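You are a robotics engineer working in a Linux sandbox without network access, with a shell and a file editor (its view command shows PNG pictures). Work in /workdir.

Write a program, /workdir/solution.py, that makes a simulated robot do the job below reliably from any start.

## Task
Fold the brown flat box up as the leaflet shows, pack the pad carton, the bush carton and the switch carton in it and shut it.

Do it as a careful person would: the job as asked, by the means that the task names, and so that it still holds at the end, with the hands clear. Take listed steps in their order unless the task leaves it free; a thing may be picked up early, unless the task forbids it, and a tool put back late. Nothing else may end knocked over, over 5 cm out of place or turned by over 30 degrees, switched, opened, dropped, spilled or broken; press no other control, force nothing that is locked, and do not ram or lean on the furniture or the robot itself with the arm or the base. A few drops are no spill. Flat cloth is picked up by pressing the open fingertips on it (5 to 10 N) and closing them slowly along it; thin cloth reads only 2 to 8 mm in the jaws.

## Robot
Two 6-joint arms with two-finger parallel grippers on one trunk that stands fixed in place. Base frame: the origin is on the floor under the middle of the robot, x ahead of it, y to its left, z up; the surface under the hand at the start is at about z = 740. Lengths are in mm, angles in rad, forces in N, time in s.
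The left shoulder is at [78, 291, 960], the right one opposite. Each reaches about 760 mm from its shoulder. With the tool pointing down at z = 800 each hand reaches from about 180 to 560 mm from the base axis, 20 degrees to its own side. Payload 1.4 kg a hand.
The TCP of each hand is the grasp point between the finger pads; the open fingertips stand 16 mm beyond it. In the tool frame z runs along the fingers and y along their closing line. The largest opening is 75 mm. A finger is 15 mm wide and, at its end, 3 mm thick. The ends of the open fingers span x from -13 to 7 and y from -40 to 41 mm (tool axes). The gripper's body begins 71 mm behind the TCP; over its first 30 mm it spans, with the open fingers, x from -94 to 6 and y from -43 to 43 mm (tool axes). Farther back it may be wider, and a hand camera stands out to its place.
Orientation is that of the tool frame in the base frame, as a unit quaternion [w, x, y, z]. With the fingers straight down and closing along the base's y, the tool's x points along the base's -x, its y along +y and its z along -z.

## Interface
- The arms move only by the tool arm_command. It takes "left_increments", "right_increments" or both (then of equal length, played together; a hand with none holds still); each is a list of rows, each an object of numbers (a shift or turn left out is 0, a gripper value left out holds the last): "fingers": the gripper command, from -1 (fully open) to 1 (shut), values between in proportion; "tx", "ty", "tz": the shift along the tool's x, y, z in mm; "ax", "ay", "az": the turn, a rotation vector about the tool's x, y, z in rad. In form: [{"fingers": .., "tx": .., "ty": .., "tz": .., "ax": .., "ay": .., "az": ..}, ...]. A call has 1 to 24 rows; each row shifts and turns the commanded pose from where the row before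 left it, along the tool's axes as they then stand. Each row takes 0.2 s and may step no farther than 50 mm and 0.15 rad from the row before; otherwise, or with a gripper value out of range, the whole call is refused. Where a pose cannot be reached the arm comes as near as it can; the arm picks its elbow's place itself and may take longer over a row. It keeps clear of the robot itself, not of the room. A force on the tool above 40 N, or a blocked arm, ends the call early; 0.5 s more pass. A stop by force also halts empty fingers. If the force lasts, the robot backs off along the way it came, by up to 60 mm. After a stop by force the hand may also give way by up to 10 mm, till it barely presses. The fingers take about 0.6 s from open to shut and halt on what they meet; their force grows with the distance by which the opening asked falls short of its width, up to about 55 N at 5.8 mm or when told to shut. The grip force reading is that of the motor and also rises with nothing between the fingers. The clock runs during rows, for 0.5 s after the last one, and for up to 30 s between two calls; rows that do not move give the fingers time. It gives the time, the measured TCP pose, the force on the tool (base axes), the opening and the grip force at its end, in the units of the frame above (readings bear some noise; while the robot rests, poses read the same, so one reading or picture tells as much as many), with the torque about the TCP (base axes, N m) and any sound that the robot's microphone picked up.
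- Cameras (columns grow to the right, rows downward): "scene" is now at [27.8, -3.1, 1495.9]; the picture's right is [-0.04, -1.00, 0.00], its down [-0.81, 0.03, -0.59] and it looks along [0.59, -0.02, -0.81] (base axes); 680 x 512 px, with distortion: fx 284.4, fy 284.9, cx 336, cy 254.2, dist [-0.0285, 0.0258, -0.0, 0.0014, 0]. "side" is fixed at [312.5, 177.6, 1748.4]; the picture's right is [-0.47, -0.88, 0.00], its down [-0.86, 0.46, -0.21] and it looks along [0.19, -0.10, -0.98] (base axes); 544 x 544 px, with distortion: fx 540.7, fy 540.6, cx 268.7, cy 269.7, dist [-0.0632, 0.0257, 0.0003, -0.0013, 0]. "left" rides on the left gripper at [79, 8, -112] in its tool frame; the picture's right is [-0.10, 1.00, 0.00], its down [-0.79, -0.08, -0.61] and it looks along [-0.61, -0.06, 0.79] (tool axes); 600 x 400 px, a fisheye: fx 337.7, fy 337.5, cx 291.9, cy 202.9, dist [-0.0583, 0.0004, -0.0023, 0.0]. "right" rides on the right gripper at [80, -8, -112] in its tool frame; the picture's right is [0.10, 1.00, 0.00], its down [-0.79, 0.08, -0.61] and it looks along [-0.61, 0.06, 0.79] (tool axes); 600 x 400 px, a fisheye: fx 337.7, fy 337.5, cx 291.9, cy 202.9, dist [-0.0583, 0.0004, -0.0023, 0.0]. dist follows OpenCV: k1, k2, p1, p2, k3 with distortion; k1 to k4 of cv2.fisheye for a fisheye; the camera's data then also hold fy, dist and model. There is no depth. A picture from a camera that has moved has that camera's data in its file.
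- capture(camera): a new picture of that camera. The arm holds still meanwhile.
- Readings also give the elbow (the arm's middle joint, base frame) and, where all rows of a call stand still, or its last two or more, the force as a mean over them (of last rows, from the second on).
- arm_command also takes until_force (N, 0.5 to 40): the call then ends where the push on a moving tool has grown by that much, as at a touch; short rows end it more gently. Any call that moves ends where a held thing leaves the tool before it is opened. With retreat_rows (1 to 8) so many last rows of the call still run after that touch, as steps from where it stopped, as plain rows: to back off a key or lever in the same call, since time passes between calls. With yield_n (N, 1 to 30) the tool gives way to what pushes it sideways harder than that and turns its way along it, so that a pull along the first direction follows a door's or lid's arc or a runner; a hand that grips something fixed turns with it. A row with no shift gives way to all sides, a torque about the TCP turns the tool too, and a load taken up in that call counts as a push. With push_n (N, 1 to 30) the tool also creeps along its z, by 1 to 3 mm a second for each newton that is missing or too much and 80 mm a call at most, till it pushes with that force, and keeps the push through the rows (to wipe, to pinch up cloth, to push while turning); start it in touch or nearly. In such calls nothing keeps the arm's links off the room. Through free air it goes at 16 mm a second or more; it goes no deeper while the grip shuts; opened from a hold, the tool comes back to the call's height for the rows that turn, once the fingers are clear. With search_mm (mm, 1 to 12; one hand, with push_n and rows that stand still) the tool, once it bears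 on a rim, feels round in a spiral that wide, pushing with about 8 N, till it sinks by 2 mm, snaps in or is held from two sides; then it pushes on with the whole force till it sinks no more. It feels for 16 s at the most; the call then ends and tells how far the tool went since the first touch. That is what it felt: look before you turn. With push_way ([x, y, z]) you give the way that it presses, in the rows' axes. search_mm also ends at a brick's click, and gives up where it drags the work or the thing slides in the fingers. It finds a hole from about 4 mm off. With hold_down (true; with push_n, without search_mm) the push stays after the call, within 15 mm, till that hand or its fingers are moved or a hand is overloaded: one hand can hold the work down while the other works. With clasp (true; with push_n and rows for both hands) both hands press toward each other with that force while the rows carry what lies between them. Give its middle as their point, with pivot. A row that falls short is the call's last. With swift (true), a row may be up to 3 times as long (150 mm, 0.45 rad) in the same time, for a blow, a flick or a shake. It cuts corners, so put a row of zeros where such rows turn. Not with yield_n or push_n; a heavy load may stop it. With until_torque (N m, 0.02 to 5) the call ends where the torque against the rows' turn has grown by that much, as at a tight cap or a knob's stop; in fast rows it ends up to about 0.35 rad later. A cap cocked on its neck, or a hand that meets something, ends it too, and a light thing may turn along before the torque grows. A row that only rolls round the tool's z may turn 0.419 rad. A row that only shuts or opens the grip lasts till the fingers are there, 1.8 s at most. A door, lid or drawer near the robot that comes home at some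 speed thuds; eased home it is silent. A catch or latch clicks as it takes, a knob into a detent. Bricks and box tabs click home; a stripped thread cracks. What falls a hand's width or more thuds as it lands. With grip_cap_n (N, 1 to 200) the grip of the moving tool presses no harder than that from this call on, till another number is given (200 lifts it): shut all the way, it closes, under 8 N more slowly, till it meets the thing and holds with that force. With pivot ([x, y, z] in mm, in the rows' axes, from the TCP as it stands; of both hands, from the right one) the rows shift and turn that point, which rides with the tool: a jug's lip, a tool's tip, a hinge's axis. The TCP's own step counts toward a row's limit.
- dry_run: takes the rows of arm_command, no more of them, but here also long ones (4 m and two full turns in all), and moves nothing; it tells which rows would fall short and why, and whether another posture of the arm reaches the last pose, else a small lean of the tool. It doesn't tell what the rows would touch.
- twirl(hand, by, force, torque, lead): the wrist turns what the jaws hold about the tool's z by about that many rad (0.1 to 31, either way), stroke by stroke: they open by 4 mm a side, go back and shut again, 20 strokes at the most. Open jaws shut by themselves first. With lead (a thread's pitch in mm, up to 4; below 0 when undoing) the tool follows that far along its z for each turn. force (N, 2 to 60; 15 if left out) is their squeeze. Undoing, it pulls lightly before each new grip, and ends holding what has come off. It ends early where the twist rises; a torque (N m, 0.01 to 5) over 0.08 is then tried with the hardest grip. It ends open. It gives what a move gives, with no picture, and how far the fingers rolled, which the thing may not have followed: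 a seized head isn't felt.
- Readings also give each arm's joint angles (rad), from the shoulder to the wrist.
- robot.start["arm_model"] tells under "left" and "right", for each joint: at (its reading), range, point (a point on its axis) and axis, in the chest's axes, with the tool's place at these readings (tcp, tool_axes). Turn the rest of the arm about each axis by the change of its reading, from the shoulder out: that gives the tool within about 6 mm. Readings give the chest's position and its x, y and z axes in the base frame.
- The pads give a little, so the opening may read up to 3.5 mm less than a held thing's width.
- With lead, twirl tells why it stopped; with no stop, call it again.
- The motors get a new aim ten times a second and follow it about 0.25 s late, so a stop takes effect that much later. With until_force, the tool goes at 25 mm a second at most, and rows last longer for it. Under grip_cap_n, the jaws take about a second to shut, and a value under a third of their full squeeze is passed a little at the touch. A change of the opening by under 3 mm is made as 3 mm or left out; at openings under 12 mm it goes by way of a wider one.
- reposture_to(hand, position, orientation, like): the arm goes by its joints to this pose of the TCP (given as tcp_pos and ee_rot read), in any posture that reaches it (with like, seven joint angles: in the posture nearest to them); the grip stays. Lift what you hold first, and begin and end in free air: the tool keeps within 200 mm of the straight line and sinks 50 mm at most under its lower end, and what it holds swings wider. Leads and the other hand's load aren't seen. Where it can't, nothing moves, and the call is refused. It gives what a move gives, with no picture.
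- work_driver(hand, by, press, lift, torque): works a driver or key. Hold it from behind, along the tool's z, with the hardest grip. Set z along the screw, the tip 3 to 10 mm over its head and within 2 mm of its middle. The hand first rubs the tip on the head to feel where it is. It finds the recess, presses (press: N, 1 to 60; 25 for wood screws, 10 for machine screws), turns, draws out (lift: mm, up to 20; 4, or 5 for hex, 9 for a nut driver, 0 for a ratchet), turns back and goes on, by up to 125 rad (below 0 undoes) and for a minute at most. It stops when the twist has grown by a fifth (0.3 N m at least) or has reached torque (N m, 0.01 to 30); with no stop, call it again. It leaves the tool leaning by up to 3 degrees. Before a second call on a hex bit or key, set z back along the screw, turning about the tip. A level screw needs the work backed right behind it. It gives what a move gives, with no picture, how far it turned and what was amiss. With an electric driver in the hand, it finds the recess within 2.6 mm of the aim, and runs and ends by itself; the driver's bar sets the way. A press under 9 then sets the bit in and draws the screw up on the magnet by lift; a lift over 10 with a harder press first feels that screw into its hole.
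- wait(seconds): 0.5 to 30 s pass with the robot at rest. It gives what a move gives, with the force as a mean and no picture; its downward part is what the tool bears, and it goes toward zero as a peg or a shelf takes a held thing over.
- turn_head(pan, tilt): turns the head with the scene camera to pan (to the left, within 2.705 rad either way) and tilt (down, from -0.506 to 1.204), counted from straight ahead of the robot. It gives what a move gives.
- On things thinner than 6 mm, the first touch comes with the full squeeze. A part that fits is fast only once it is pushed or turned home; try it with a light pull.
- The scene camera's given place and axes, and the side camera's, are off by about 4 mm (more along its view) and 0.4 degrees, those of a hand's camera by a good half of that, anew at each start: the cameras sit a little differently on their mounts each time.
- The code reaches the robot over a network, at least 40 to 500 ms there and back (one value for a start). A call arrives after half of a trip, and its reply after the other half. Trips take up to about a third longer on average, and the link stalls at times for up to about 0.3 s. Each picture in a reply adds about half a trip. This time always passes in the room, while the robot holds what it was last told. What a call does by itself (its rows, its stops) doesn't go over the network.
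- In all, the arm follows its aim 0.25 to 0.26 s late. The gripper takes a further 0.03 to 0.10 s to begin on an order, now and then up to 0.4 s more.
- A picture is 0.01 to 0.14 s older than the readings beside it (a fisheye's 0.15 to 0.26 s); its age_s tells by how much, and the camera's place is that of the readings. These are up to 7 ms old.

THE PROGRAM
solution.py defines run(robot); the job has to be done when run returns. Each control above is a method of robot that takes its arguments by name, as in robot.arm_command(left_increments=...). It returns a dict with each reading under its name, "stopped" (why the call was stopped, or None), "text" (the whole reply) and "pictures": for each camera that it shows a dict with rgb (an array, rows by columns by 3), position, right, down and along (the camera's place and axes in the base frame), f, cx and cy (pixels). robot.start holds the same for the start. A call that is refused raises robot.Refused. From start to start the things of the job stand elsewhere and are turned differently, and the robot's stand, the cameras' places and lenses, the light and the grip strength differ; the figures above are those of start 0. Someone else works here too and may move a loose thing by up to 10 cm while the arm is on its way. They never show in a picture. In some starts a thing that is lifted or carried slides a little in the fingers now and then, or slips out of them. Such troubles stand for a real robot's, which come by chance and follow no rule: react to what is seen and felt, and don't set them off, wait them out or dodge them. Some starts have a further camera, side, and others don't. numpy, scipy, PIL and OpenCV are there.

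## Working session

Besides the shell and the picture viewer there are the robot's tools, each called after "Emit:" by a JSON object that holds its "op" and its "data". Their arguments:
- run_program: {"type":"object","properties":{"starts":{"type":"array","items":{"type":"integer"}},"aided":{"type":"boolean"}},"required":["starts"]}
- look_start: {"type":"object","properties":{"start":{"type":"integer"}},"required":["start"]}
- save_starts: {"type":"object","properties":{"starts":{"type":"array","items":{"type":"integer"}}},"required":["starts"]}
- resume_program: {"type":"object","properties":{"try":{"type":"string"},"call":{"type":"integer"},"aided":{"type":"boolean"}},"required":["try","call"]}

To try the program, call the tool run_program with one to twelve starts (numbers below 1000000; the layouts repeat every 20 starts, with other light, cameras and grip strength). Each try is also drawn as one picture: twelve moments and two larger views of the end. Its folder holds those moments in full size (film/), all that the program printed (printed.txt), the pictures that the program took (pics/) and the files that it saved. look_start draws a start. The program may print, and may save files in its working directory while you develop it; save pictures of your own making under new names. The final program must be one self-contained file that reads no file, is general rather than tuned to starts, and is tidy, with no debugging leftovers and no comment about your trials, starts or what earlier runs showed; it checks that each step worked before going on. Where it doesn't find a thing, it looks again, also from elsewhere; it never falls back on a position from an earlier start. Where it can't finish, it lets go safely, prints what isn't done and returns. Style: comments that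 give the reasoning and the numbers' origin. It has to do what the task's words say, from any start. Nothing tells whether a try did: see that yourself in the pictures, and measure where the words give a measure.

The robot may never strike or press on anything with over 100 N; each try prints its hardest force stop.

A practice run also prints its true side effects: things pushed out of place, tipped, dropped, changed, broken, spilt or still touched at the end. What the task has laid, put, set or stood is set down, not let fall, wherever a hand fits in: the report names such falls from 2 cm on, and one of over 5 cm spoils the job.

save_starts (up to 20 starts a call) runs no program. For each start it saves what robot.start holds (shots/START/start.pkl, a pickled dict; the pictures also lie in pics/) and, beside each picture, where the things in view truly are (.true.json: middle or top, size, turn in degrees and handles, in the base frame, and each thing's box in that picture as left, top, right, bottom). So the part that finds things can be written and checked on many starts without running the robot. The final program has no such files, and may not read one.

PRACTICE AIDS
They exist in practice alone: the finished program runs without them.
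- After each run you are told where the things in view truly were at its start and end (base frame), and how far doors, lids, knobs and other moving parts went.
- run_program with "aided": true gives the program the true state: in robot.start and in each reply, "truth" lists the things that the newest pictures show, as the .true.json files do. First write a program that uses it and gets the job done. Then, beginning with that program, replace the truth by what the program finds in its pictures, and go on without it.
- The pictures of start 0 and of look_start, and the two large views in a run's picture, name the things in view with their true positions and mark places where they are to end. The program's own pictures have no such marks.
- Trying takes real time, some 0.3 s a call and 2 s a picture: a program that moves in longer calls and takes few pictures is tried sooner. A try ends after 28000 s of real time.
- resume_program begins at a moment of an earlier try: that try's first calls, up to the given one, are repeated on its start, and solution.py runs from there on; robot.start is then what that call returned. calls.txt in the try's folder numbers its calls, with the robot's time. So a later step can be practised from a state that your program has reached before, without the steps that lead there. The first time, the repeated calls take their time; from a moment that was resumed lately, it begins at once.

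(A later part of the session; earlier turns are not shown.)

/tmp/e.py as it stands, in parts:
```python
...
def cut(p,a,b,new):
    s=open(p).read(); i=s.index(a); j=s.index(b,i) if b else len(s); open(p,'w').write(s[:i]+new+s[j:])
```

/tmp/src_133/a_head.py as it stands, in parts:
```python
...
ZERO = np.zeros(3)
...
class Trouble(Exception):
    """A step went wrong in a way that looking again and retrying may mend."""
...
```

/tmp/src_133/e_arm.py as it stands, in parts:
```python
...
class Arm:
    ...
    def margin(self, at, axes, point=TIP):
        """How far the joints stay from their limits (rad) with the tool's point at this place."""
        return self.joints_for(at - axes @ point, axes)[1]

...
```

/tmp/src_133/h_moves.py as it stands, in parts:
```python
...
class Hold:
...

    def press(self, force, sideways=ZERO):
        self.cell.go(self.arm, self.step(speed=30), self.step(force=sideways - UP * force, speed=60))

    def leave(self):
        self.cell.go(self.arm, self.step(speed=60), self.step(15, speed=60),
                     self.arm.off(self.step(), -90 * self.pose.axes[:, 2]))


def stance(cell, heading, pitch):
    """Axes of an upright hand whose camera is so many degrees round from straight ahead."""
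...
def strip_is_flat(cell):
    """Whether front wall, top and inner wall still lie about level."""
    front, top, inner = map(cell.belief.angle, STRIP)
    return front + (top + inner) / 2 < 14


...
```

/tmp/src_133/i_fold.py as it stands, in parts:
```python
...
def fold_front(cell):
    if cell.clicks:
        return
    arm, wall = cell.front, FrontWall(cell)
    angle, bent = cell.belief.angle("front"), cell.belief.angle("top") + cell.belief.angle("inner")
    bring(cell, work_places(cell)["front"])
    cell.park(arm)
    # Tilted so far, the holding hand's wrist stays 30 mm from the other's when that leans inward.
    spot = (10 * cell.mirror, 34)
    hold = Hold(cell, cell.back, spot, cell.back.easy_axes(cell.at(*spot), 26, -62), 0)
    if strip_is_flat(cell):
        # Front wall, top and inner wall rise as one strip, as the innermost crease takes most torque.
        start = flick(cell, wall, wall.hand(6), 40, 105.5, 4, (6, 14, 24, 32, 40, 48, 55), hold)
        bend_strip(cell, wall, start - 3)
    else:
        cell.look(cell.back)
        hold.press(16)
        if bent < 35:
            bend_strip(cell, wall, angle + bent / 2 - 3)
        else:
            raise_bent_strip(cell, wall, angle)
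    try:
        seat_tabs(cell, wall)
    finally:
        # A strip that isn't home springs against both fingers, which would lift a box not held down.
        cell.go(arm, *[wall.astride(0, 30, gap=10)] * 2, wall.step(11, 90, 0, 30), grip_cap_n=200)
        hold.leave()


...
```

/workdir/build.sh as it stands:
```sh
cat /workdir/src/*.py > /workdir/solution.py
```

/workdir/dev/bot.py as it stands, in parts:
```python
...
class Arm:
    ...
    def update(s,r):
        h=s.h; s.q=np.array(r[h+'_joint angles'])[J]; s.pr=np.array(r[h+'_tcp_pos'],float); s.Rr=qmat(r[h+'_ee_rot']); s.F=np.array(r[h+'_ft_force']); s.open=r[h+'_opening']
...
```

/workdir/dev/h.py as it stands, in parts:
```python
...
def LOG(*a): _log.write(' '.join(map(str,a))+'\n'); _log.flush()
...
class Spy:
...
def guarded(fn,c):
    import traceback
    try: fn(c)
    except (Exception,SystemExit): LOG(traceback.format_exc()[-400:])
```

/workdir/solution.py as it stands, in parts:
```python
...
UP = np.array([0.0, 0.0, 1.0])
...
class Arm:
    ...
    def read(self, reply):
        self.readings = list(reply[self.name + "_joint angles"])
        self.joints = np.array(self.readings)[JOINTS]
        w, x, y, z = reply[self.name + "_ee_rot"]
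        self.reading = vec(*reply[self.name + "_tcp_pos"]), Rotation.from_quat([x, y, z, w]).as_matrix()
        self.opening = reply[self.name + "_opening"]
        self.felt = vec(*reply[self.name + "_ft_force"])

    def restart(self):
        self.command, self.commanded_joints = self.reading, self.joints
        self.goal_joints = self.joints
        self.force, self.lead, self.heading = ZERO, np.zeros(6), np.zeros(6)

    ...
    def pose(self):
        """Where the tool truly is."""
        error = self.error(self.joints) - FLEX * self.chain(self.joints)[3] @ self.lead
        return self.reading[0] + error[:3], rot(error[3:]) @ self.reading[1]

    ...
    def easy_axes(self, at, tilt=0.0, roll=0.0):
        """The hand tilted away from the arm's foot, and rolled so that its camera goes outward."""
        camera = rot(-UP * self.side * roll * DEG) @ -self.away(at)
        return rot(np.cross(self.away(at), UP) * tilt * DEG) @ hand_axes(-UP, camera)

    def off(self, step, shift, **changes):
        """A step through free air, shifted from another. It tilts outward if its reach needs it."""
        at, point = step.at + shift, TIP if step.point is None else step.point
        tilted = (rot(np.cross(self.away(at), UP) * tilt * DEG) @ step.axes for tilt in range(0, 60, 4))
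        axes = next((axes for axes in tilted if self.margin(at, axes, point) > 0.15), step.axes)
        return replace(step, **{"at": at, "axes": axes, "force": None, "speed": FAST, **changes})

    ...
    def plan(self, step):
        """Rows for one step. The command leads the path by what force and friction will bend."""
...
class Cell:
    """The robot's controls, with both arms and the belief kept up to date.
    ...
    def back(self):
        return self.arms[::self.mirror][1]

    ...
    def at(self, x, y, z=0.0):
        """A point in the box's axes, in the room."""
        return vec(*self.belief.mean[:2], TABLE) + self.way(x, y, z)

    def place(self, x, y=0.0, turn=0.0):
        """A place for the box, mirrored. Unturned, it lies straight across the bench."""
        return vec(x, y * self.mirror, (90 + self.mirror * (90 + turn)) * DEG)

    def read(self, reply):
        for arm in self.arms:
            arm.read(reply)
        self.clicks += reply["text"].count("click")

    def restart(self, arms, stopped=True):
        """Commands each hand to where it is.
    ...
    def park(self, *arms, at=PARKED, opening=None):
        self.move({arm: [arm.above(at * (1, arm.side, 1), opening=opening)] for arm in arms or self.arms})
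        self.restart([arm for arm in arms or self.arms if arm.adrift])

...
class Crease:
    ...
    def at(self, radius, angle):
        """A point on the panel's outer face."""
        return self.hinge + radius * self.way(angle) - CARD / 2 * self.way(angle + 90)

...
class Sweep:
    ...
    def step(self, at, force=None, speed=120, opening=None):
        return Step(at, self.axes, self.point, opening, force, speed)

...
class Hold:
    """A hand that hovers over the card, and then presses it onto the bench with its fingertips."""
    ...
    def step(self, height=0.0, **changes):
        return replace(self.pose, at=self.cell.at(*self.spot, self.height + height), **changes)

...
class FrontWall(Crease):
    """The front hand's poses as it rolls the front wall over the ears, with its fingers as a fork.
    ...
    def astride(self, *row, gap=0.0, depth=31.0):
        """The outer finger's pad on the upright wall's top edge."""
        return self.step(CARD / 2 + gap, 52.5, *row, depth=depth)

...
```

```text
truly, parts that move: brown flat box front wall turns from 90 (shut) to 0 (open) degrees: -0 at the start, -7.2 to 90.7 on the way, 89.5 at the end; brown flat box wall top turns from 90 (shut) to 0 (open) degrees: -0 at the start, -0.3 to 98.7 on the way, 83.1 at the end; brown flat box back wall turns from 90 (shut) to 0 (open) degrees: -0 at the start, -8.8 to 90.5 on the way, 87.6 at the end; brown flat box right side turns from 90 (shut) to 0 (open) degrees: 0 at the start, 0 to 154.1 on the way, 90.7 at the end; brown flat box lid turns from 90 (shut) to 0 (open) degrees: 0 at the start, -2 to 93.5 on the way, 93.5 at the end; brown flat box inner wall turns from 90 (shut) to 0 (open) degrees: -0 at the start, -0 to 110.7 on the way, 96.1 at the end; brown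 flat box lid flap turns from 90 (shut) to 0 (open) degrees: 0 at the start, -20.1 to 123.4 on the way, 86.2 at the end; brown flat box left side turns from 90 (shut) to 0 (open) degrees: 0 at the start, 0 to 159.1 on the way, 91 at the end
pack the bush carton: the bush carton slipped out of the fingers
pack the bush carton: a finger has come down on the bush carton
The box is folded, packed and shut.

start 1043: the program ran to its end; ended at 1103 s after 577 calls; force stops 0; side effects: none; picture: runs/133_start1043/film.png
truly, at the start (base frame, mm): brown flat box middle [372.0, -136.0, 741.0], turned 152.0 degrees; pad carton middle [528.0, 155.0, 748.0], turned -164.0 degrees; brown flat box inside top [371.0, -138.0, 743.0], turned 152.0 degrees; bush carton middle [579.0, -421.0, 750.0], turned -161.0 degrees; switch carton middle [492.0, -385.0, 751.0], turned 1.0 degrees; brown flat box lid middle [282.0, -303.0, 741.0], turned to 0.0 degrees (shut 90.0, open 0.0); brown flat box right front ear middle [306.0, 10.0, 741.0], turned to -0.0 degrees (shut 90.0, open 0.0); brown flat box right side middle [260.0, -76.0, 741.0], turned to 0.0 degrees (shut 90.0, open 0.0); brown flat box back wall middle [325.0, -222.0, 741.0], turned to -0.0 degrees (shut 90.0, open 0.0); brown flat box lid flap middle [240.0, -380.0, 741.0], turned to 0.0 degrees (shut 90.0, open 0.0); brown flat box right lid wing middle [178.0, -250.0, 741.0], turned to 0.0 degrees (shut 90.0, open 0.0); brown flat box left lid wing middle [382.0, -361.0, 741.0], turned to 0.0 degrees (shut 90.0, open 0.0); brown flat box right back ear middle [214.0, -161.0, 741.0], turned to 0.0 degrees (shut 90.0, open 0.0); brown flat box front wall middle [418.0, -51.0, 741.0],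 turned to -0.0 degrees (shut 90.0, open 0.0); brown flat box wall top middle [431.0, -25.0, 741.0], turned to -0.0 degrees (shut 90.0, open 0.0); brown flat box inner wall middle [445.0, 0.0, 741.0], turned to -0.0 degrees (shut 90.0, open 0.0)
truly, at the end (base frame, mm): brown flat box middle [372.0, -1.0, 741.0], turned -180.0 degrees; pad carton middle [372.0, -6.0, 751.0], turned 90.0 degrees; brown flat box inside top [372.0, -3.0, 743.0], turned -180.0 degrees; bush carton middle [430.0, -13.0, 753.0], turned -90.0 degrees; switch carton middle [315.0, -6.0, 754.0], turned 91.0 degrees; brown flat box wall top middle [372.0, 67.0, 793.0], turned to 80.8 degrees (shut 90.0, open 0.0); brown flat box right back ear middle [300.0, -69.0, 766.0], turned to 91.0 degrees (shut 90.0, open 0.0); brown flat box back wall middle [372.0, -74.0, 767.0], turned to 87.8 degrees (shut 90.0, open 0.0); brown flat box front wall middle [372.0, 71.0, 767.0], turned to 89.5 degrees (shut 90.0, open 0.0); brown flat box inner wall middle [372.0, 64.0, 769.0], turned to 98.3 degrees (shut 90.0, open 0.0); brown flat box lid flap middle [372.0, 59.0, 767.0], turned to 85.5 degrees (shut 90.0, open 0.0); brown flat box left front ear middle [443.0, 68.0, 766.0], turned to 89.6 degrees (shut 90.0, open 0.0); brown flat box left back ear middle [445.0, -69.0, 766.0], turned to 90.1 degrees (shut 90.0, open 0.0)
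truly, parts that move: brown flat box lid turns from 90 (shut) to 0 (open) degrees: 0 at the start, -2.4 to 94.3 on the way, 94.3 at the end; brown flat box right front ear turns from 90 (shut) to 0 (open) degrees: -0 at the start, -54.5 to 166.2 on the way, 89.6 at the end; brown flat box right side turns from 90 (shut) to 0 (open) degrees: 0 at the start, 0 to 153.5 on the way, 91.1 at the end; brown flat box back wall turns from 90 (shut) to 0 (open) degrees: -0 at the start, -9.6 to 90.5 on the way, 87.8 at the end; brown flat box lid flap turns from 90 (shut) to 0 (open) degrees: 0 at the start, -19.6 to 121.9 on the way, 85.5 at the end; brown flat box right lid wing turns from 90 (shut) to 0 (open) degrees: 0 at the start, 0 to 152.8 on the way, 91 at the end; brown flat box left lid wing turns from 90 (shut) to 0 (open) degrees: 0 at the start, -0.6 to 160.4 on the way, 93 at the end; brown flat box right back ear turns from 90 (shut) to 0 (open) degrees: 0 at the start, -54.5 to 165.8 on the way, 91 at the end
roll the front wall over: out of reach
roll the front wall over: the tabs have not clicked home
The box is folded, packed and shut.

start 1047: the program ran to its end; ended at 1050 s after 552 calls; force stops 0; side effects: none; picture: runs/133_start1047/film.png
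truly, at the start (base frame, mm): brown flat box middle [361.0, 99.0, 741.0], turned 149.0 degrees; pad carton middle [445.0, 377.0, 748.0], turned -62.0 degrees; brown flat box inside top [360.0, 98.0, 743.0], turned 149.0 degrees; bush carton middle [536.0, -180.0, 750.0], turned 156.0 degrees; switch carton middle [427.0, -210.0, 751.0], turned -123.0 degrees; brown flat box right front ear middle [303.0, 249.0, 741.0], turned to -0.0 degrees (shut 90.0, open 0.0); brown flat box front wall middle [411.0, 182.0, 741.0], turned to -0.0 degrees (shut 90.0, open 0.0); brown flat box right side middle [252.0, 165.0, 741.0], turned to 0.0 degrees (shut 90.0, open 0.0); brown flat box wall top middle [426.0, 207.0, 741.0], turned to -0.0 degrees (shut 90.0, open 0.0); brown flat box inner wall middle [441.0, 231.0, 741.0], turned to -0.0 degrees (shut 90.0, open 0.0); brown flat box right back ear middle [202.0, 83.0, 741.0], turned to 0.0 degrees (shut 90.0, open 0.0); brown flat box back wall middle [310.0, 16.0, 741.0], turned to -0.0 degrees (shut 90.0, open 0.0); brown flat box left front ear middle [520.0, 116.0, 741.0], turned to -0.0 degrees (shut 90.0, open 0.0); brown flat box left side middle [469.0, 33.0, 741.0], turned to 0.0 degrees (shut 90.0, open 0.0); brown flat box right lid wing middle [161.0, -5.0, 741.0], turned to 0.0 degrees (shut 90.0, open 0.0); brown flat box left back ear middle [419.0, -49.0, 741.0], turned to 0.0 degrees (shut 90.0, open 0.0)
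truly, at the end (base frame, mm): brown flat box middle [365.0, -2.0, 741.0], turned -179.0 degrees; brown flat box inside top [365.0, -4.0, 743.0], turned -179.0 degrees; bush carton middle [420.0, -7.0, 753.0], turned -89.0 degrees; switch carton middle [306.0, -6.0, 754.0], turned 91.0 degrees; brown flat box wall top middle [365.0, 66.0, 793.0], turned to 81.8 degrees (shut 90.0, open 0.0); brown flat box right back ear middle [293.0, -71.0, 767.0], turned to 90.1 degrees (shut 90.0, open 0.0); brown flat box back wall middle [366.0, -75.0, 767.0], turned to 87.6 degrees (shut 90.0, open 0.0); brown flat box right front ear middle [292.0, 65.0, 767.0], turned to 89.6 degrees (shut 90.0, open 0.0); brown flat box front wall middle [365.0, 70.0, 767.0], turned to 89.5 degrees (shut 90.0, open 0.0); brown flat box inner wall middle [365.0, 62.0, 768.0], turned to 97.3 degrees (shut 90.0, open 0.0); brown flat box lid flap middle [365.0, 58.0, 769.0], turned to 86.5 degrees (shut 90.0, open 0.0); brown flat box left front ear middle [436.0, 67.0, 766.0], turned to 89.6 degrees (shut 90.0, open 0.0); brown flat box left back ear middle [439.0, -70.0, 766.0], turned to 90.0 degrees (shut 90.0, open 0.0)
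truly, parts that move: brown flat box right front ear turns from 90 (shut) to 0 (open) degrees: -0 at the start, -25.6 to 166.1 on the way, 89.6 at the end; brown flat box front wall turns from 90 (shut) to 0 (open) degrees: -0 at the start, -8.7 to 91.1 on the way, 89.5 at the end; brown flat box right side turns from 90 (shut) to 0 (open) degrees: 0 at the start, 0 to 145.4 on the way, 89.6 at the end; brown flat box wall top turns from 90 (shut) to 0 (open) degrees: -0 at the start, -0.3 to 98.7 on the way, 81.8 at the end; brown flat box inner wall turns from 90 (shut) to 0 (open) degrees: -0 at the start, -0 to 110.5 on the way, 97.3 at the end; brown flat box right back ear turns from 90 (shut) to 0 (open) degrees: 0 at the start, -25.6 to 161.8 on the way, 90.1 at the end; brown flat box back wall turns from 90 (shut) to 0 (open) degrees: -0 at the start, -9.1 to 90.5 on the way, 87.6 at the end; brown flat box left front ear turns from 90 (shut) to 0 (open) degrees: -0 at the start, -74.6 to 158.7 on the way, 89.6 at the end
The box is folded, packed and shut.

start 1053: the program ran to its end; ended at 996 s after 536 calls; force stops 0; side effects: none; picture: runs/133_start1053/film.png
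truly, at the start (base frame, mm): brown flat box middle [374.0, 34.0, 741.0], turned 172.0 degrees; pad carton middle [377.0, 341.0, 748.0], turned -11.0 degrees; brown flat box inside top [374.0, 32.0, 743.0], turned 172.0 degrees; bush carton middle [601.0, -307.0, 750.0], turned 54.0 degrees; switch carton middle [410.0, -372.0, 751.0], turned -56.0 degrees; brown flat box lid middle [348.0, -153.0, 741.0], turned to -0.0 degrees (shut 90.0, open 0.0); brown flat box lid flap middle [335.0, -240.0, 741.0], turned to 0.0 degrees (shut 90.0, open 0.0); brown flat box right lid wing middle [232.0, -140.0, 741.0], turned to 0.0 degrees (shut 90.0, open 0.0); brown flat box left lid wing middle [462.0, -173.0, 741.0], turned to 0.0 degrees (shut 90.0, open 0.0); brown flat box back wall middle [360.0, -62.0, 741.0], turned to -0.0 degrees (shut 90.0, open 0.0); brown flat box right side middle [248.0, 52.0, 741.0], turned to 0.0 degrees (shut 90.0, open 0.0); brown flat box right back ear middle [235.0, -44.0, 741.0], turned to 0.0 degrees (shut 90.0, open 0.0); brown flat box right front ear middle [262.0, 148.0, 741.0], turned to -0.0 degrees (shut 90.0, open 0.0); brown flat box left back ear middle [486.0, -80.0, 741.0], turned to 0.0 degrees (shut 90.0, open 0.0); brown flat box front wall middle [388.0, 130.0, 741.0], turned to -0.0 degrees (shut 90.0, open 0.0); brown flat box wall top middle [392.0, 159.0, 741.0], turned to -0.0 degrees (shut 90.0, open 0.0)
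truly, at the end (base frame, mm): brown flat box middle [366.0, 6.0, 741.0], turned -179.0 degrees; pad carton middle [365.0, 3.0, 751.0], turned -89.0 degrees; brown flat box inside top [366.0, 4.0, 743.0], turned -179.0 degrees; bush carton middle [423.0, 0.0, 753.0], turned 90.0 degrees; switch carton middle [308.0, 4.0, 754.0], turned 91.0 degrees; brown flat box wall top middle [365.0, 74.0, 793.0], turned to 81.1 degrees (shut 90.0, open 0.0); brown flat box right front ear middle [293.0, 73.0, 767.0], turned to 89.6 degrees (shut 90.0, open 0.0); brown flat box front wall middle [365.0, 78.0, 767.0], turned to 89.5 degrees (shut 90.0, open 0.0); brown flat box right back ear middle [294.0, -64.0, 767.0], turned to 89.8 degrees (shut 90.0, open 0.0); brown flat box back wall middle [367.0, -67.0, 767.0], turned to 87.6 degrees (shut 90.0, open 0.0); brown flat box inner wall middle [365.0, 70.0, 768.0], turned to 98.0 degrees (shut 90.0, open 0.0); brown flat box lid flap middle [365.0, 66.0, 770.0], turned to 86.6 degrees (shut 90.0, open 0.0); brown flat box left front ear middle [437.0, 75.0, 767.0], turned to 89.6 degrees (shut 90.0, open 0.0); brown flat box left back ear middle [440.0, -61.0, 766.0], turned to 90.0 degrees (shut 90.0, open 0.0)
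truly, parts that move: brown flat box lid turns from 90 (shut) to 0 (open) degrees: -0 at the start, -2.2 to 93.1 on the way, 93.1 at the end; brown flat box lid flap turns from 90 (shut) to 0 (open) degrees: 0 at the start, -20 to 124.6 on the way, 86.6 at the end; brown flat box right lid wing turns from 90 (shut) to 0 (open) degrees: 0 at the start, 0 to 157.8 on the way, 93.8 at the end; brown flat box left lid wing turns from 90 (shut) to 0 (open) degrees: 0 at the start, -0.3 to 157.5 on the way, 93.6 at the end; brown flat box back wall turns from 90 (shut) to 0 (open) degrees: -0 at the start, -10.5 to 90.5 on the way, 87.6 at the end; brown flat box right side turns from 90 (shut) to 0 (open) degrees: 0 at the start, 0 to 146.7 on the way, 90 at the end; brown flat box right back ear turns from 90 (shut) to 0 (open) degrees: 0 at the start, -27.9 to 156.7 on the way, 89.8 at the end; brown flat box right front ear turns from 90 (shut) to 0 (open) degrees: -0 at the start, -27.9 to 166.2 on the way, 89.6 at the end
The box is folded, packed and shut.
```

```bash
cd /workdir && for s in 1032 1043; do echo $s; awk '{print $1,$2,$4}' runs/133_start$s/calls.txt | grep -n reposture | awk -F: '{printf "%s; ",$2}' | cut -c1-900; echo; done; sed -n '300,345p' runs/133_start1032/calls.txt | awk '{printf "%s %s %s; ",$1,$2,substr($4,1,4)}'
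```

```text
1032
2 2.3 reposture_to; 3 3.4 reposture_to; 281 635.1 reposture_to; 282 636.2 reposture_to; 307 692.6 reposture_to; 308 693.7 reposture_to; 333 751.7 reposture_to; 334 752.7 reposture_to; 359 809.1 reposture_to; 360 810.3 reposture_to; 385 865.6 reposture_to; 386 866.7 reposture_to; 411 922.2 reposture_to; 412 923.3 reposture_to; 

1043
2 2.0 reposture_to; 3 2.8 reposture_to; 307 583.5 reposture_to; 308 584.3 reposture_to; 356 661.4 reposture_to; 357 662.2 reposture_to; 362 668.7 reposture_to; 363 669.5 reposture_to; 367 674.8 reposture_to; 368 675.6 reposture_to; 

300 679.8 arm_; 301 683.1 arm_; 302 686.0 arm_; 303 687.3 wait; 304 687.7 capt; 305 689.2 arm_; 306 691.5 arm_; 307 692.6 repo; 308 693.7 repo; 309 694.8 arm_; 310 698.1 arm_; 311 701.4 arm_; 312 705.0 arm_; 313 706.1 arm_; 314 706.5 capt; 315 710.8 arm_; 316 712.2 wait; 317 712.5 capt; 318 716.7 arm_; 319 719.9 arm_; 320 721.2 wait; 321 721.5 capt; 322 724.9 arm_; 323 733.4 arm_; 324 735.9 arm_; 325 737.5 arm_; 326 738.5 arm_; 327 741.8 arm_; 328 744.7 arm_; 329 746.1 wait; 330 746.4 capt; 331 748.0 arm_; 332 750.4 arm_; 333 751.7 repo; 334 752.7 repo; 335 753.8 arm_; 336 757.1 arm_; 337 760.4 arm_; 338 763.9 arm_; 339 765.0 arm_; 340 765.3 capt; 341 769.6 arm_; 342 770.9 wait; 343 771.3 capt; 344 775.4 arm_; 345 778.6 arm_; 
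```

View /workdir/runs/133_start1032/film.png

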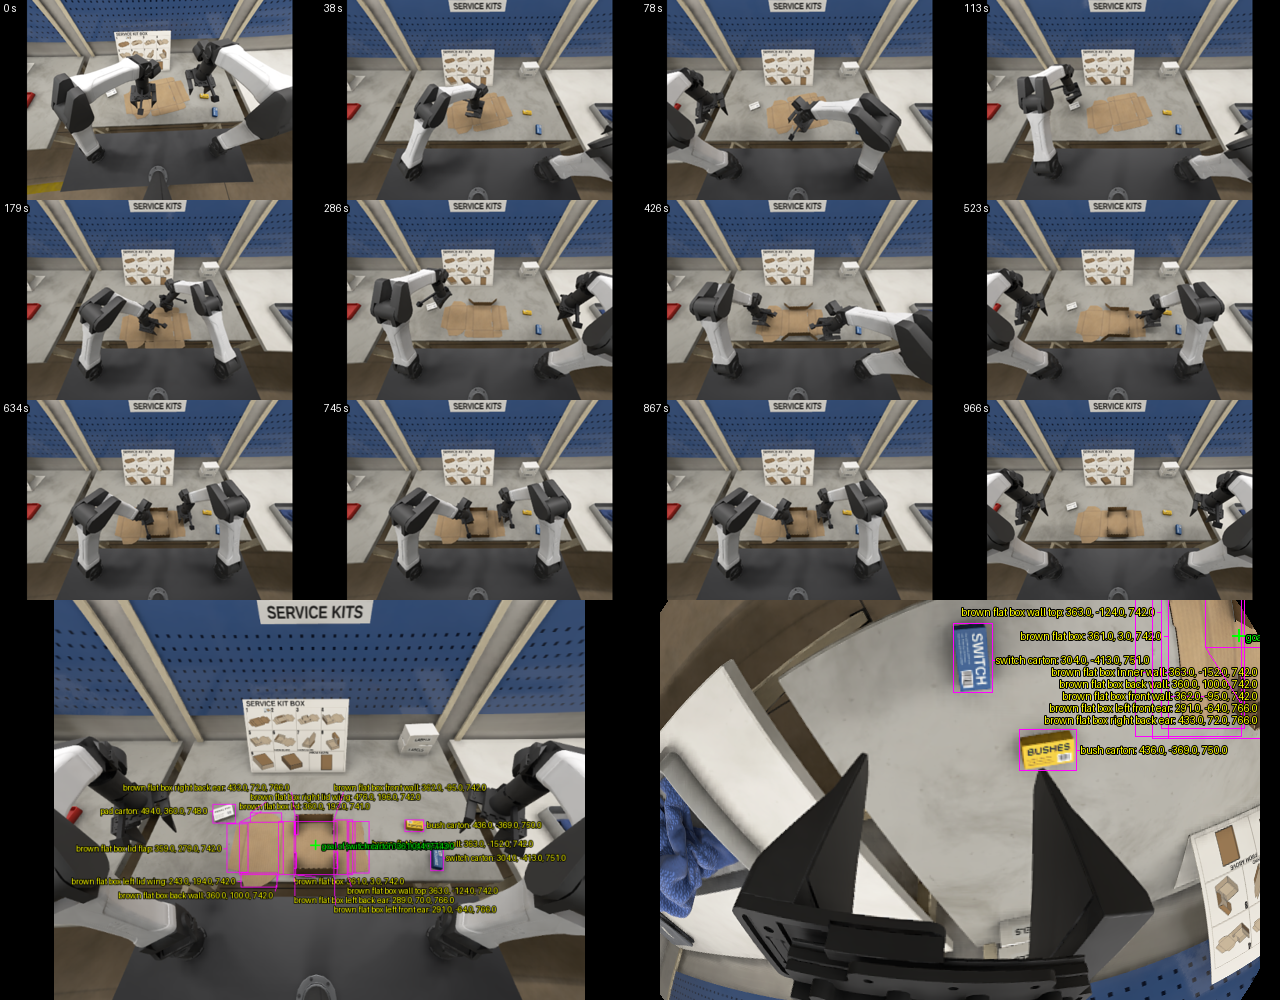

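```bash
cd /workdir && cat > dev/xq.py <<'E'
SRC='/workdir/src'
exec(open('/workdir/dev/h.py').read())
def run(robot):
    global TABLE
    c=Cell(robot); c.read(robot.turn_head(pan=0,tilt=0.95)); c.restart(c.arms); c.park()
    def go(c):
      global TABLE
      c.mirror=-1; c.belief.mean[:3]=c.place(368); wall=FrontWall(c); arm=c.front
      for sp,t,r in [((0,30),22,-62),((10,34),26,-62),((0,45),22,-62),((0,38),26,-62),((0,38),26,-75),((0,38),26,-90),((0,38),22,-90),((-10,42),24,-75)]:
            c.belief.mean[:3]=c.place(368); spot=(sp[0]*c.mirror,sp[1])
            TABLE=780.0; axes=c.back.easy_axes(c.at(*spot),t,r)
            c.go(arm,arm.off(wall.astride(10,30),UP*40))
            h=Hold(c,c.back,spot,axes,0); c.go(c.back,h.step())
            c.go(arm,wall.astride(0,30))
            keep=dict(vars(arm)); o=None
            for shift in range(-20,90,4):
                vars(arm).update(keep)
                r_=robot.dry_run(**{arm.name+'_increments':arm.plan(wall.astride(-15,32,gap=-shift))})
                if 'meet' in r_['text']: o=shift; break
            vars(arm).update(keep); c.go(arm,arm.off(wall.astride(10,30,gap=100),UP*40))
            TABLE=740.0; b=c.back; keep=dict(vars(b)); p=None
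            for x in range(400,280,-5):
                vars(b).update(keep); c.belief.mean[0]=x; h.pose.axes=b.easy_axes(c.at(*spot),t,r)
                rows=b.plan(h.step(force=-UP*17,speed=200))
                r_=robot.dry_run(**{b.name+'_increments':rows})
                if 'short' in r_['text']: p=(x,b.command[0].round(),r_['text'][30:150]); break
            vars(b).update(keep)
            LOG(sp,t,r,'wrists',o,'press',p)
    guarded(go,c)
E
echo "exec(open('/workdir/dev/xq.py').read())" > solution.py
```

```text
(no output)
```

Emit:
{"op": "run_program", "data": {"starts": [12], "aided": true}}

```text
start 12: the program ran to its end; ended at 111 s after 267 calls; force stops 0; side effects: none; picture: runs/134_start12/film.png
truly, at the start (base frame, mm): brown flat box middle [466.0, -64.0, 741.0], turned 13.0 degrees; pad carton middle [497.0, 339.0, 748.0], turned -63.0 degrees; brown flat box inside top [466.0, -62.0, 743.0], turned 13.0 degrees; bush carton middle [436.0, -369.0, 750.0], turned 81.0 degrees; switch carton middle [304.0, -413.0, 751.0], turned -15.0 degrees; brown flat box left back ear middle [321.0, 2.0, 741.0], turned to 0.0 degrees (shut 90.0, open 0.0); brown flat box left lid wing middle [310.0, 98.0, 741.0], turned to 0.0 degrees (shut 90.0, open 0.0); brown flat box left front ear middle [364.0, -187.0, 741.0], turned to -0.0 degrees (shut 90.0, open 0.0); brown flat box left side middle [342.0, -92.0, 741.0], turned to 0.0 degrees (shut 90.0, open 0.0); brown flat box back wall middle [444.0, 31.0, 741.0], turned to -0.0 degrees (shut 90.0, open 0.0); brown flat box lid middle [424.0, 120.0, 741.0], turned to 0.0 degrees (shut 90.0, open 0.0); brown flat box inner wall middle [500.0, -215.0, 741.0], turned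 to -0.0 degrees (shut 90.0, open 0.0); brown flat box lid flap middle [404.0, 206.0, 741.0], turned to 0.0 degrees (shut 90.0, open 0.0); brown flat box wall top middle [494.0, -187.0, 741.0], turned to -0.0 degrees (shut 90.0, open 0.0); brown flat box front wall middle [488.0, -159.0, 741.0], turned to -0.0 degrees (shut 90.0, open 0.0); brown flat box right lid wing middle [536.0, 149.0, 741.0], turned to 0.0 degrees (shut 90.0, open 0.0)
truly, at the end (base frame, mm): brown flat box middle [466.0, -64.0, 741.0], turned 13.0 degrees; pad carton middle [497.0, 339.0, 748.0], turned -63.0 degrees; brown flat box inside top [466.0, -62.0, 743.0], turned 13.0 degrees; bush carton middle [436.0, -369.0, 750.0], turned 81.0 degrees; switch carton middle [304.0, -413.0, 751.0], turned -15.0 degrees; brown flat box back wall middle [444.0, 31.0, 741.0], turned to -0.0 degrees (shut 90.0, open 0.0); brown flat box lid middle [424.0, 120.0, 741.0], turned to 0.0 degrees (shut 90.0, open 0.0); brown flat box left lid wing middle [310.0, 98.0, 741.0], turned to 0.0 degrees (shut 90.0, open 0.0); brown flat box left back ear middle [321.0, 2.0, 741.0], turned to 0.0 degrees (shut 90.0, open 0.0); brown flat box left front ear middle [364.0, -187.0, 741.0], turned to -0.0 degrees (shut 90.0, open 0.0); brown flat box left side middle [342.0, -92.0, 741.0], turned to 0.0 degrees (shut 90.0, open 0.0); brown flat box lid flap middle [404.0, 206.0, 741.0], turned to 0.0 degrees (shut 90.0, open 0.0); brown flat box front wall middle [488.0, -159.0, 741.0], turned to -0.0 degrees (shut 90.0, open 0.0); brown flat box wall top middle [494.0, -187.0, 741.0], turned to -0.0 degrees (shut 90.0, open 0.0); brown flat box right lid wing middle [536.0, 149.0, 741.0], turned to 0.0 degrees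 (shut 90.0, open 0.0); brown flat box inner wall middle [500.0, -215.0, 741.0], turned to -0.0 degrees (shut 90.0, open 0.0)
truly, parts that move: brown flat box left back ear turns from 90 (shut) to 0 (open) degrees: 0 at the start, 0 to 0 on the way, 0 at the end; brown flat box left lid wing turns from 90 (shut) to 0 (open) degrees: 0 at the start, 0 to 0 on the way, 0 at the end; brown flat box left front ear turns from 90 (shut) to 0 (open) degrees: -0 at the start, -0 to -0 on the way, -0 at the end; brown flat box left side turns from 90 (shut) to 0 (open) degrees: 0 at the start, 0 to 0 on the way, 0 at the end; brown flat box back wall turns from 90 (shut) to 0 (open) degrees: -0 at the start, -0 to -0 on the way, -0 at the end; brown flat box lid turns from 90 (shut) to 0 (open) degrees: 0 at the start, 0 to 0 on the way, 0 at the end; brown flat box inner wall turns from 90 (shut) to 0 (open) degrees: -0 at the start, -0 to -0 on the way, -0 at the end; brown flat box lid flap turns from 90 (shut) to 0 (open) degrees: 0 at the start, 0 to 0 on the way, 0 at the end
```

```bash
cd /workdir && cat runs/134*/log.txt | cut -c1-240
```

```text
(0, 30) 22 -62 wrists 0 press (325, array([274.,  97., 710.]), "w 4 (row 4: the arm would meet the robot's body; short by 7.0 mm and 0.017 rad; no clear posture reaches the last pose f")
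(10, 34) 26 -62 wrists 28 press (345, array([274., 106., 706.]), "w 4 (row 4: the arm would meet the robot's body; short by 12.0 mm and 0.035 rad; no clear posture reaches the last pose ")
(0, 45) 22 -62 wrists 20 press (325, array([273., 110., 712.]), "w 4 (row 4: the arm would meet the robot's body; short by 8.0 mm and 0.017 rad; no clear posture reaches the last pose f")
(0, 38) 26 -62 wrists 28 press (335, array([274., 109., 707.]), "w 4 (row 4: the arm would meet the robot's body; short by 11.0 mm and 0.035 rad; no clear posture reaches the last pose ")
(0, 38) 26 -75 wrists 36 press (335, array([269., 111., 705.]), "w 4 (row 4: the arm would meet the robot's body; short by 9.0 mm and 0.017 rad; no clear posture reaches the last pose f")
(0, 38) 26 -90 wrists 48 press (335, array([255., 108., 701.]), "w 4 (row 4: the arm would meet the robot's body; short by 9.0 mm and 0.017 rad; no clear posture reaches the last pose f")
(0, 38) 22 -90 wrists 36 press (325, array([254., 104., 707.]), "w 4 (row 4: the arm would meet the robot's body; short by 9.0 mm and 0.017 rad; no clear posture reaches the last pose f")
(-10, 42) 24 -75 wrists 28 press (320, array([269., 112., 708.]), "w 4 (row 4: the arm would meet the robot's body; short by 7.0 mm and 0.017 rad; no clear posture reaches the last pose f")
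```

```bash
cd /workdir && python3 - <<'E'
exec(open('/tmp/e.py').read())
cut('src/i_fold.py',"    # Tilted so far","    if strip_is_flat(cell):","""    # Rolled so far, the holding hand's wrist stays 30 mm from the other's when that leans inward.
    hold = Hold(cell, cell.back, (0, 36), cell.back.easy_axes(cell.at(0, 36), 22, -85), 0)
""")
cut('src/h_moves.py',"    def press(self, force, sideways","    def leave(self):",'''    def press(self, force, sideways=ZERO):
        """The command lies well under the bench. If the robot's base is in its way, less has to do."""
        for share in (1, 0.8, 0.6):
            with suppress(Trouble):
                return self.cell.go(self.arm, self.step(speed=30),
                                    self.step(force=share * (sideways - UP * force), speed=60))
        raise Trouble(f"the {self.arm.name} hand cannot hold the card down")

''')
E
cat > solution.py <<'E'
exec(open('/workdir/dev/H.py').read())
def run(robot):
    global CELL
    spy=Spy(robot); spy.pics=0; CELL=c=Cell(spy)
    def go(c):
        c.read(spy.turn_head(pan=0,tilt=0.95)); c.restart(c.arms); c.park(); c.mirror=-1
        for x in (368,322,312):
            c.belief.mean[:3]=c.place(x)
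            h=Hold(c,c.back,(0,36),c.back.easy_axes(c.at(0,36),22,-85),0)
            LOG('x',x,'margin',c.back.margin(h.step().at,h.pose.axes)); h.press(17); h.leave()
    guarded(go,c)
E
```

```text
(no output)
```

Emit:
{"op": "run_program", "data": {"starts": [12], "aided": true}}

```text
start 12: the program ran to its end; ended at 38 s after 22 calls; force stops 0; side effects: none; picture: runs/135_start12/film.png
truly, at the start (base frame, mm): brown flat box middle [466.0, -64.0, 741.0], turned 13.0 degrees; pad carton middle [497.0, 339.0, 748.0], turned -63.0 degrees; brown flat box inside top [466.0, -62.0, 743.0], turned 13.0 degrees; bush carton middle [436.0, -369.0, 750.0], turned 81.0 degrees; switch carton middle [304.0, -413.0, 751.0], turned -15.0 degrees; brown flat box left back ear middle [321.0, 2.0, 741.0], turned to 0.0 degrees (shut 90.0, open 0.0); brown flat box left lid wing middle [310.0, 98.0, 741.0], turned to 0.0 degrees (shut 90.0, open 0.0); brown flat box left front ear middle [364.0, -187.0, 741.0], turned to -0.0 degrees (shut 90.0, open 0.0); brown flat box left side middle [342.0, -92.0, 741.0], turned to 0.0 degrees (shut 90.0, open 0.0); brown flat box back wall middle [444.0, 31.0, 741.0], turned to -0.0 degrees (shut 90.0, open 0.0); brown flat box lid middle [424.0, 120.0, 741.0], turned to 0.0 degrees (shut 90.0, open 0.0); brown flat box inner wall middle [500.0, -215.0, 741.0], turned to -0.0 degrees (shut 90.0, open 0.0); brown flat box lid flap middle [404.0, 206.0, 741.0], turned to 0.0 degrees (shut 90.0, open 0.0); brown flat box wall top middle [494.0, -187.0, 741.0], turned to -0.0 degrees (shut 90.0, open 0.0); brown flat box front wall middle [488.0, -159.0, 741.0], turned to -0.0 degrees (shut 90.0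, open 0.0); brown flat box right lid wing middle [536.0, 149.0, 741.0], turned to 0.0 degrees (shut 90.0, open 0.0)
truly, at the end (base frame, mm): brown flat box middle [470.0, -69.0, 742.0], turned 13.0 degrees; pad carton middle [497.0, 339.0, 748.0], turned -63.0 degrees; brown flat box inside top [469.0, -67.0, 743.0], turned 13.0 degrees; bush carton middle [436.0, -369.0, 750.0], turned 81.0 degrees; switch carton middle [304.0, -413.0, 751.0], turned -15.0 degrees; brown flat box left lid wing middle [313.0, 92.0, 742.0], turned to -0.0 degrees (shut 90.0, open 0.0); brown flat box left back ear middle [324.0, -3.0, 742.0], turned to 0.0 degrees (shut 90.0, open 0.0); brown flat box lid middle [427.0, 116.0, 742.0], turned to 0.1 degrees (shut 90.0, open 0.0); brown flat box back wall middle [448.0, 26.0, 742.0], turned to -0.1 degrees (shut 90.0, open 0.0); brown flat box lid flap middle [407.0, 201.0, 742.0], turned to -0.0 degrees (shut 90.0, open 0.0); brown flat box left side middle [346.0, -98.0, 742.0], turned to 0.0 degrees (shut 90.0, open 0.0); brown flat box right lid wing middle [539.0, 145.0, 742.0], turned to 0.0 degrees (shut 90.0, open 0.0); brown flat box right back ear middle [571.0, 54.0, 742.0], turned to -0.0 degrees (shut 90.0, open 0.0); brown flat box left front ear middle [368.0, -192.0, 742.0], turned to 0.0 degrees (shut 90.0, open 0.0); brown flat box front wall middle [492.0, -163.0, 742.0], turned to 0.0 degrees (shut 90.0, open 0.0); brown flat box right side middle [594.0, -40.0, 742.0], turned to 0.0 degrees (shut 90.0, open 0.0)
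truly, parts that move: brown flat box left back ear turns from 90 (shut) to 0 (open) degrees: 0 at the start, 0 to 0 on the way, 0 at the end; brown flat box left lid wing turns from 90 (shut) to 0 (open) degrees: 0 at the start, 0 to 0.4 on the way, -0 at the end; brown flat box left front ear turns from 90 (shut) to 0 (open) degrees: -0 at the start, -0 to -0 on the way, 0 at the end; brown flat box left side turns from 90 (shut) to 0 (open) degrees: 0 at the start, 0 to 0 on the way, 0 at the end; brown flat box back wall turns from 90 (shut) to 0 (open) degrees: -0 at the start, -0.1 to -0 on the way, -0.1 at the end; brown flat box lid turns from 90 (shut) to 0 (open) degrees: 0 at the start, 0 to 0.2 on the way, 0.1 at the end; brown flat box inner wall turns from 90 (shut) to 0 (open) degrees: -0 at the start, -0 to -0 on the way, -0 at the end; brown flat box lid flap turns from 90 (shut) to 0 (open) degrees: 0 at the start, 0 to 0 on the way, -0 at the end
```

```bash
cd /workdir && cat runs/135*/log.txt | cut -c1-170
```

```text
guarded:52 f e[-1,0,0] o75 L1 F[-2,-2,-1] b e[-4,-1,-2] o75 L4 F[-1,1,-1] #4 box [466, -64, 741] 13.0 t0  pad[497, 339, 748, -63, 0] bush[436, -369, 750, 81, 0] switch[30
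__init__:91 b e[0,1,2] o0 L6 F[-2,2,1] #5 box [466, -64, 742] 13.0 t0 
x 368 margin 0.6945644499995607
press:100 b e[-1,-2,7] o0 L107 F[-1,2,27] #6 box [467, -65, 742] 13.0 t0 
leave:105 b e[-2,0,-1] o0 L3 F[2,-3,-1] #7 
__init__:91 b e[0,0,3] o0 L6 F[-1,2,1] #8 
x 322 margin 0.7074045437971272
   ! 9 left hand out of reach, approached as far as the arm can: row 8 (row 8: the arm would meet the robot's body; short by 10.0 mm and 0.035 rad)
press:100 b e[0,0,9] o0 L10 F[0,2,5] #11 box [468, -66, 742] 13.0 t0 
press:100 b e[0,-3,9] o0 L86 F[-1,1,23] #12 box [469, -67, 742] 13.0 t0 
leave:105 b e[-2,-2,-1] o0 L5 F[1,-2,0] #13 
__init__:91 b e[2,-1,2] o0 L3 F[-1,2,1] #14 
x 312 margin 0.7104138640573832
   ! 15 left hand out of reach, approached as far as the arm can: row 6 (row 6: the arm would meet the robot's body; short by 4.0 mm and 0.017 rad)
press:100 b e[2,-2,10] o0 L5 F[-1,2,3] #17 box [470, -68, 742] 13.0 t0 
   ! 18 left hand out of reach, approached as far as the arm can: row 6 (row 6: the arm would meet the robot's body; short by 9.0 mm and 0.035 rad)
press:100 b e[2,-2,10] o0 L6 F[0,1,4] #20 box [470, -69, 742] 13.0 t0 
press:100 b e[1,-5,9] o0 L70 F[-1,2,19] #21 
leave:105 b e[-2,0,-1] o0 L3 F[0,-2,-2] #22 
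```

```bash
cd /workdir && sh build.sh && python3 -m py_compile solution.py && awk 'length>110' solution.py | wc -l && wc -l solution.py && cp solution.py /tmp/solution_136.py && rm -rf /tmp/src_136 && cp -r src /tmp/src_136 && diff /tmp/solution_133.py solution.py
```

```text
0
2262 solution.py
1146c1146,1151
<         self.cell.go(self.arm, self.step(speed=30), self.step(force=sideways - UP * force, speed=60))
---
>         """The command lies well under the bench. If the robot's base is in its way, less has to do."""
>         for share in (1, 0.8, 0.6):
>             with suppress(Trouble):
>                 return self.cell.go(self.arm, self.step(speed=30),
>                                     self.step(force=share * (sideways - UP * force), speed=60))
>         raise Trouble(f"the {self.arm.name} hand cannot hold the card down")
1576,1578c1581,1582
<     # Tilted so far, the holding hand's wrist stays 30 mm from the other's when that leans inward.
<     spot = (10 * cell.mirror, 34)
<     hold = Hold(cell, cell.back, spot, cell.back.easy_axes(cell.at(*spot), 26, -62), 0)
---
>     # Rolled so far, the holding hand's wrist stays 30 mm from the other's when that leans inward.
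>     hold = Hold(cell, cell.back, (0, 36), cell.back.easy_axes(cell.at(0, 36), 22, -85), 0)
```

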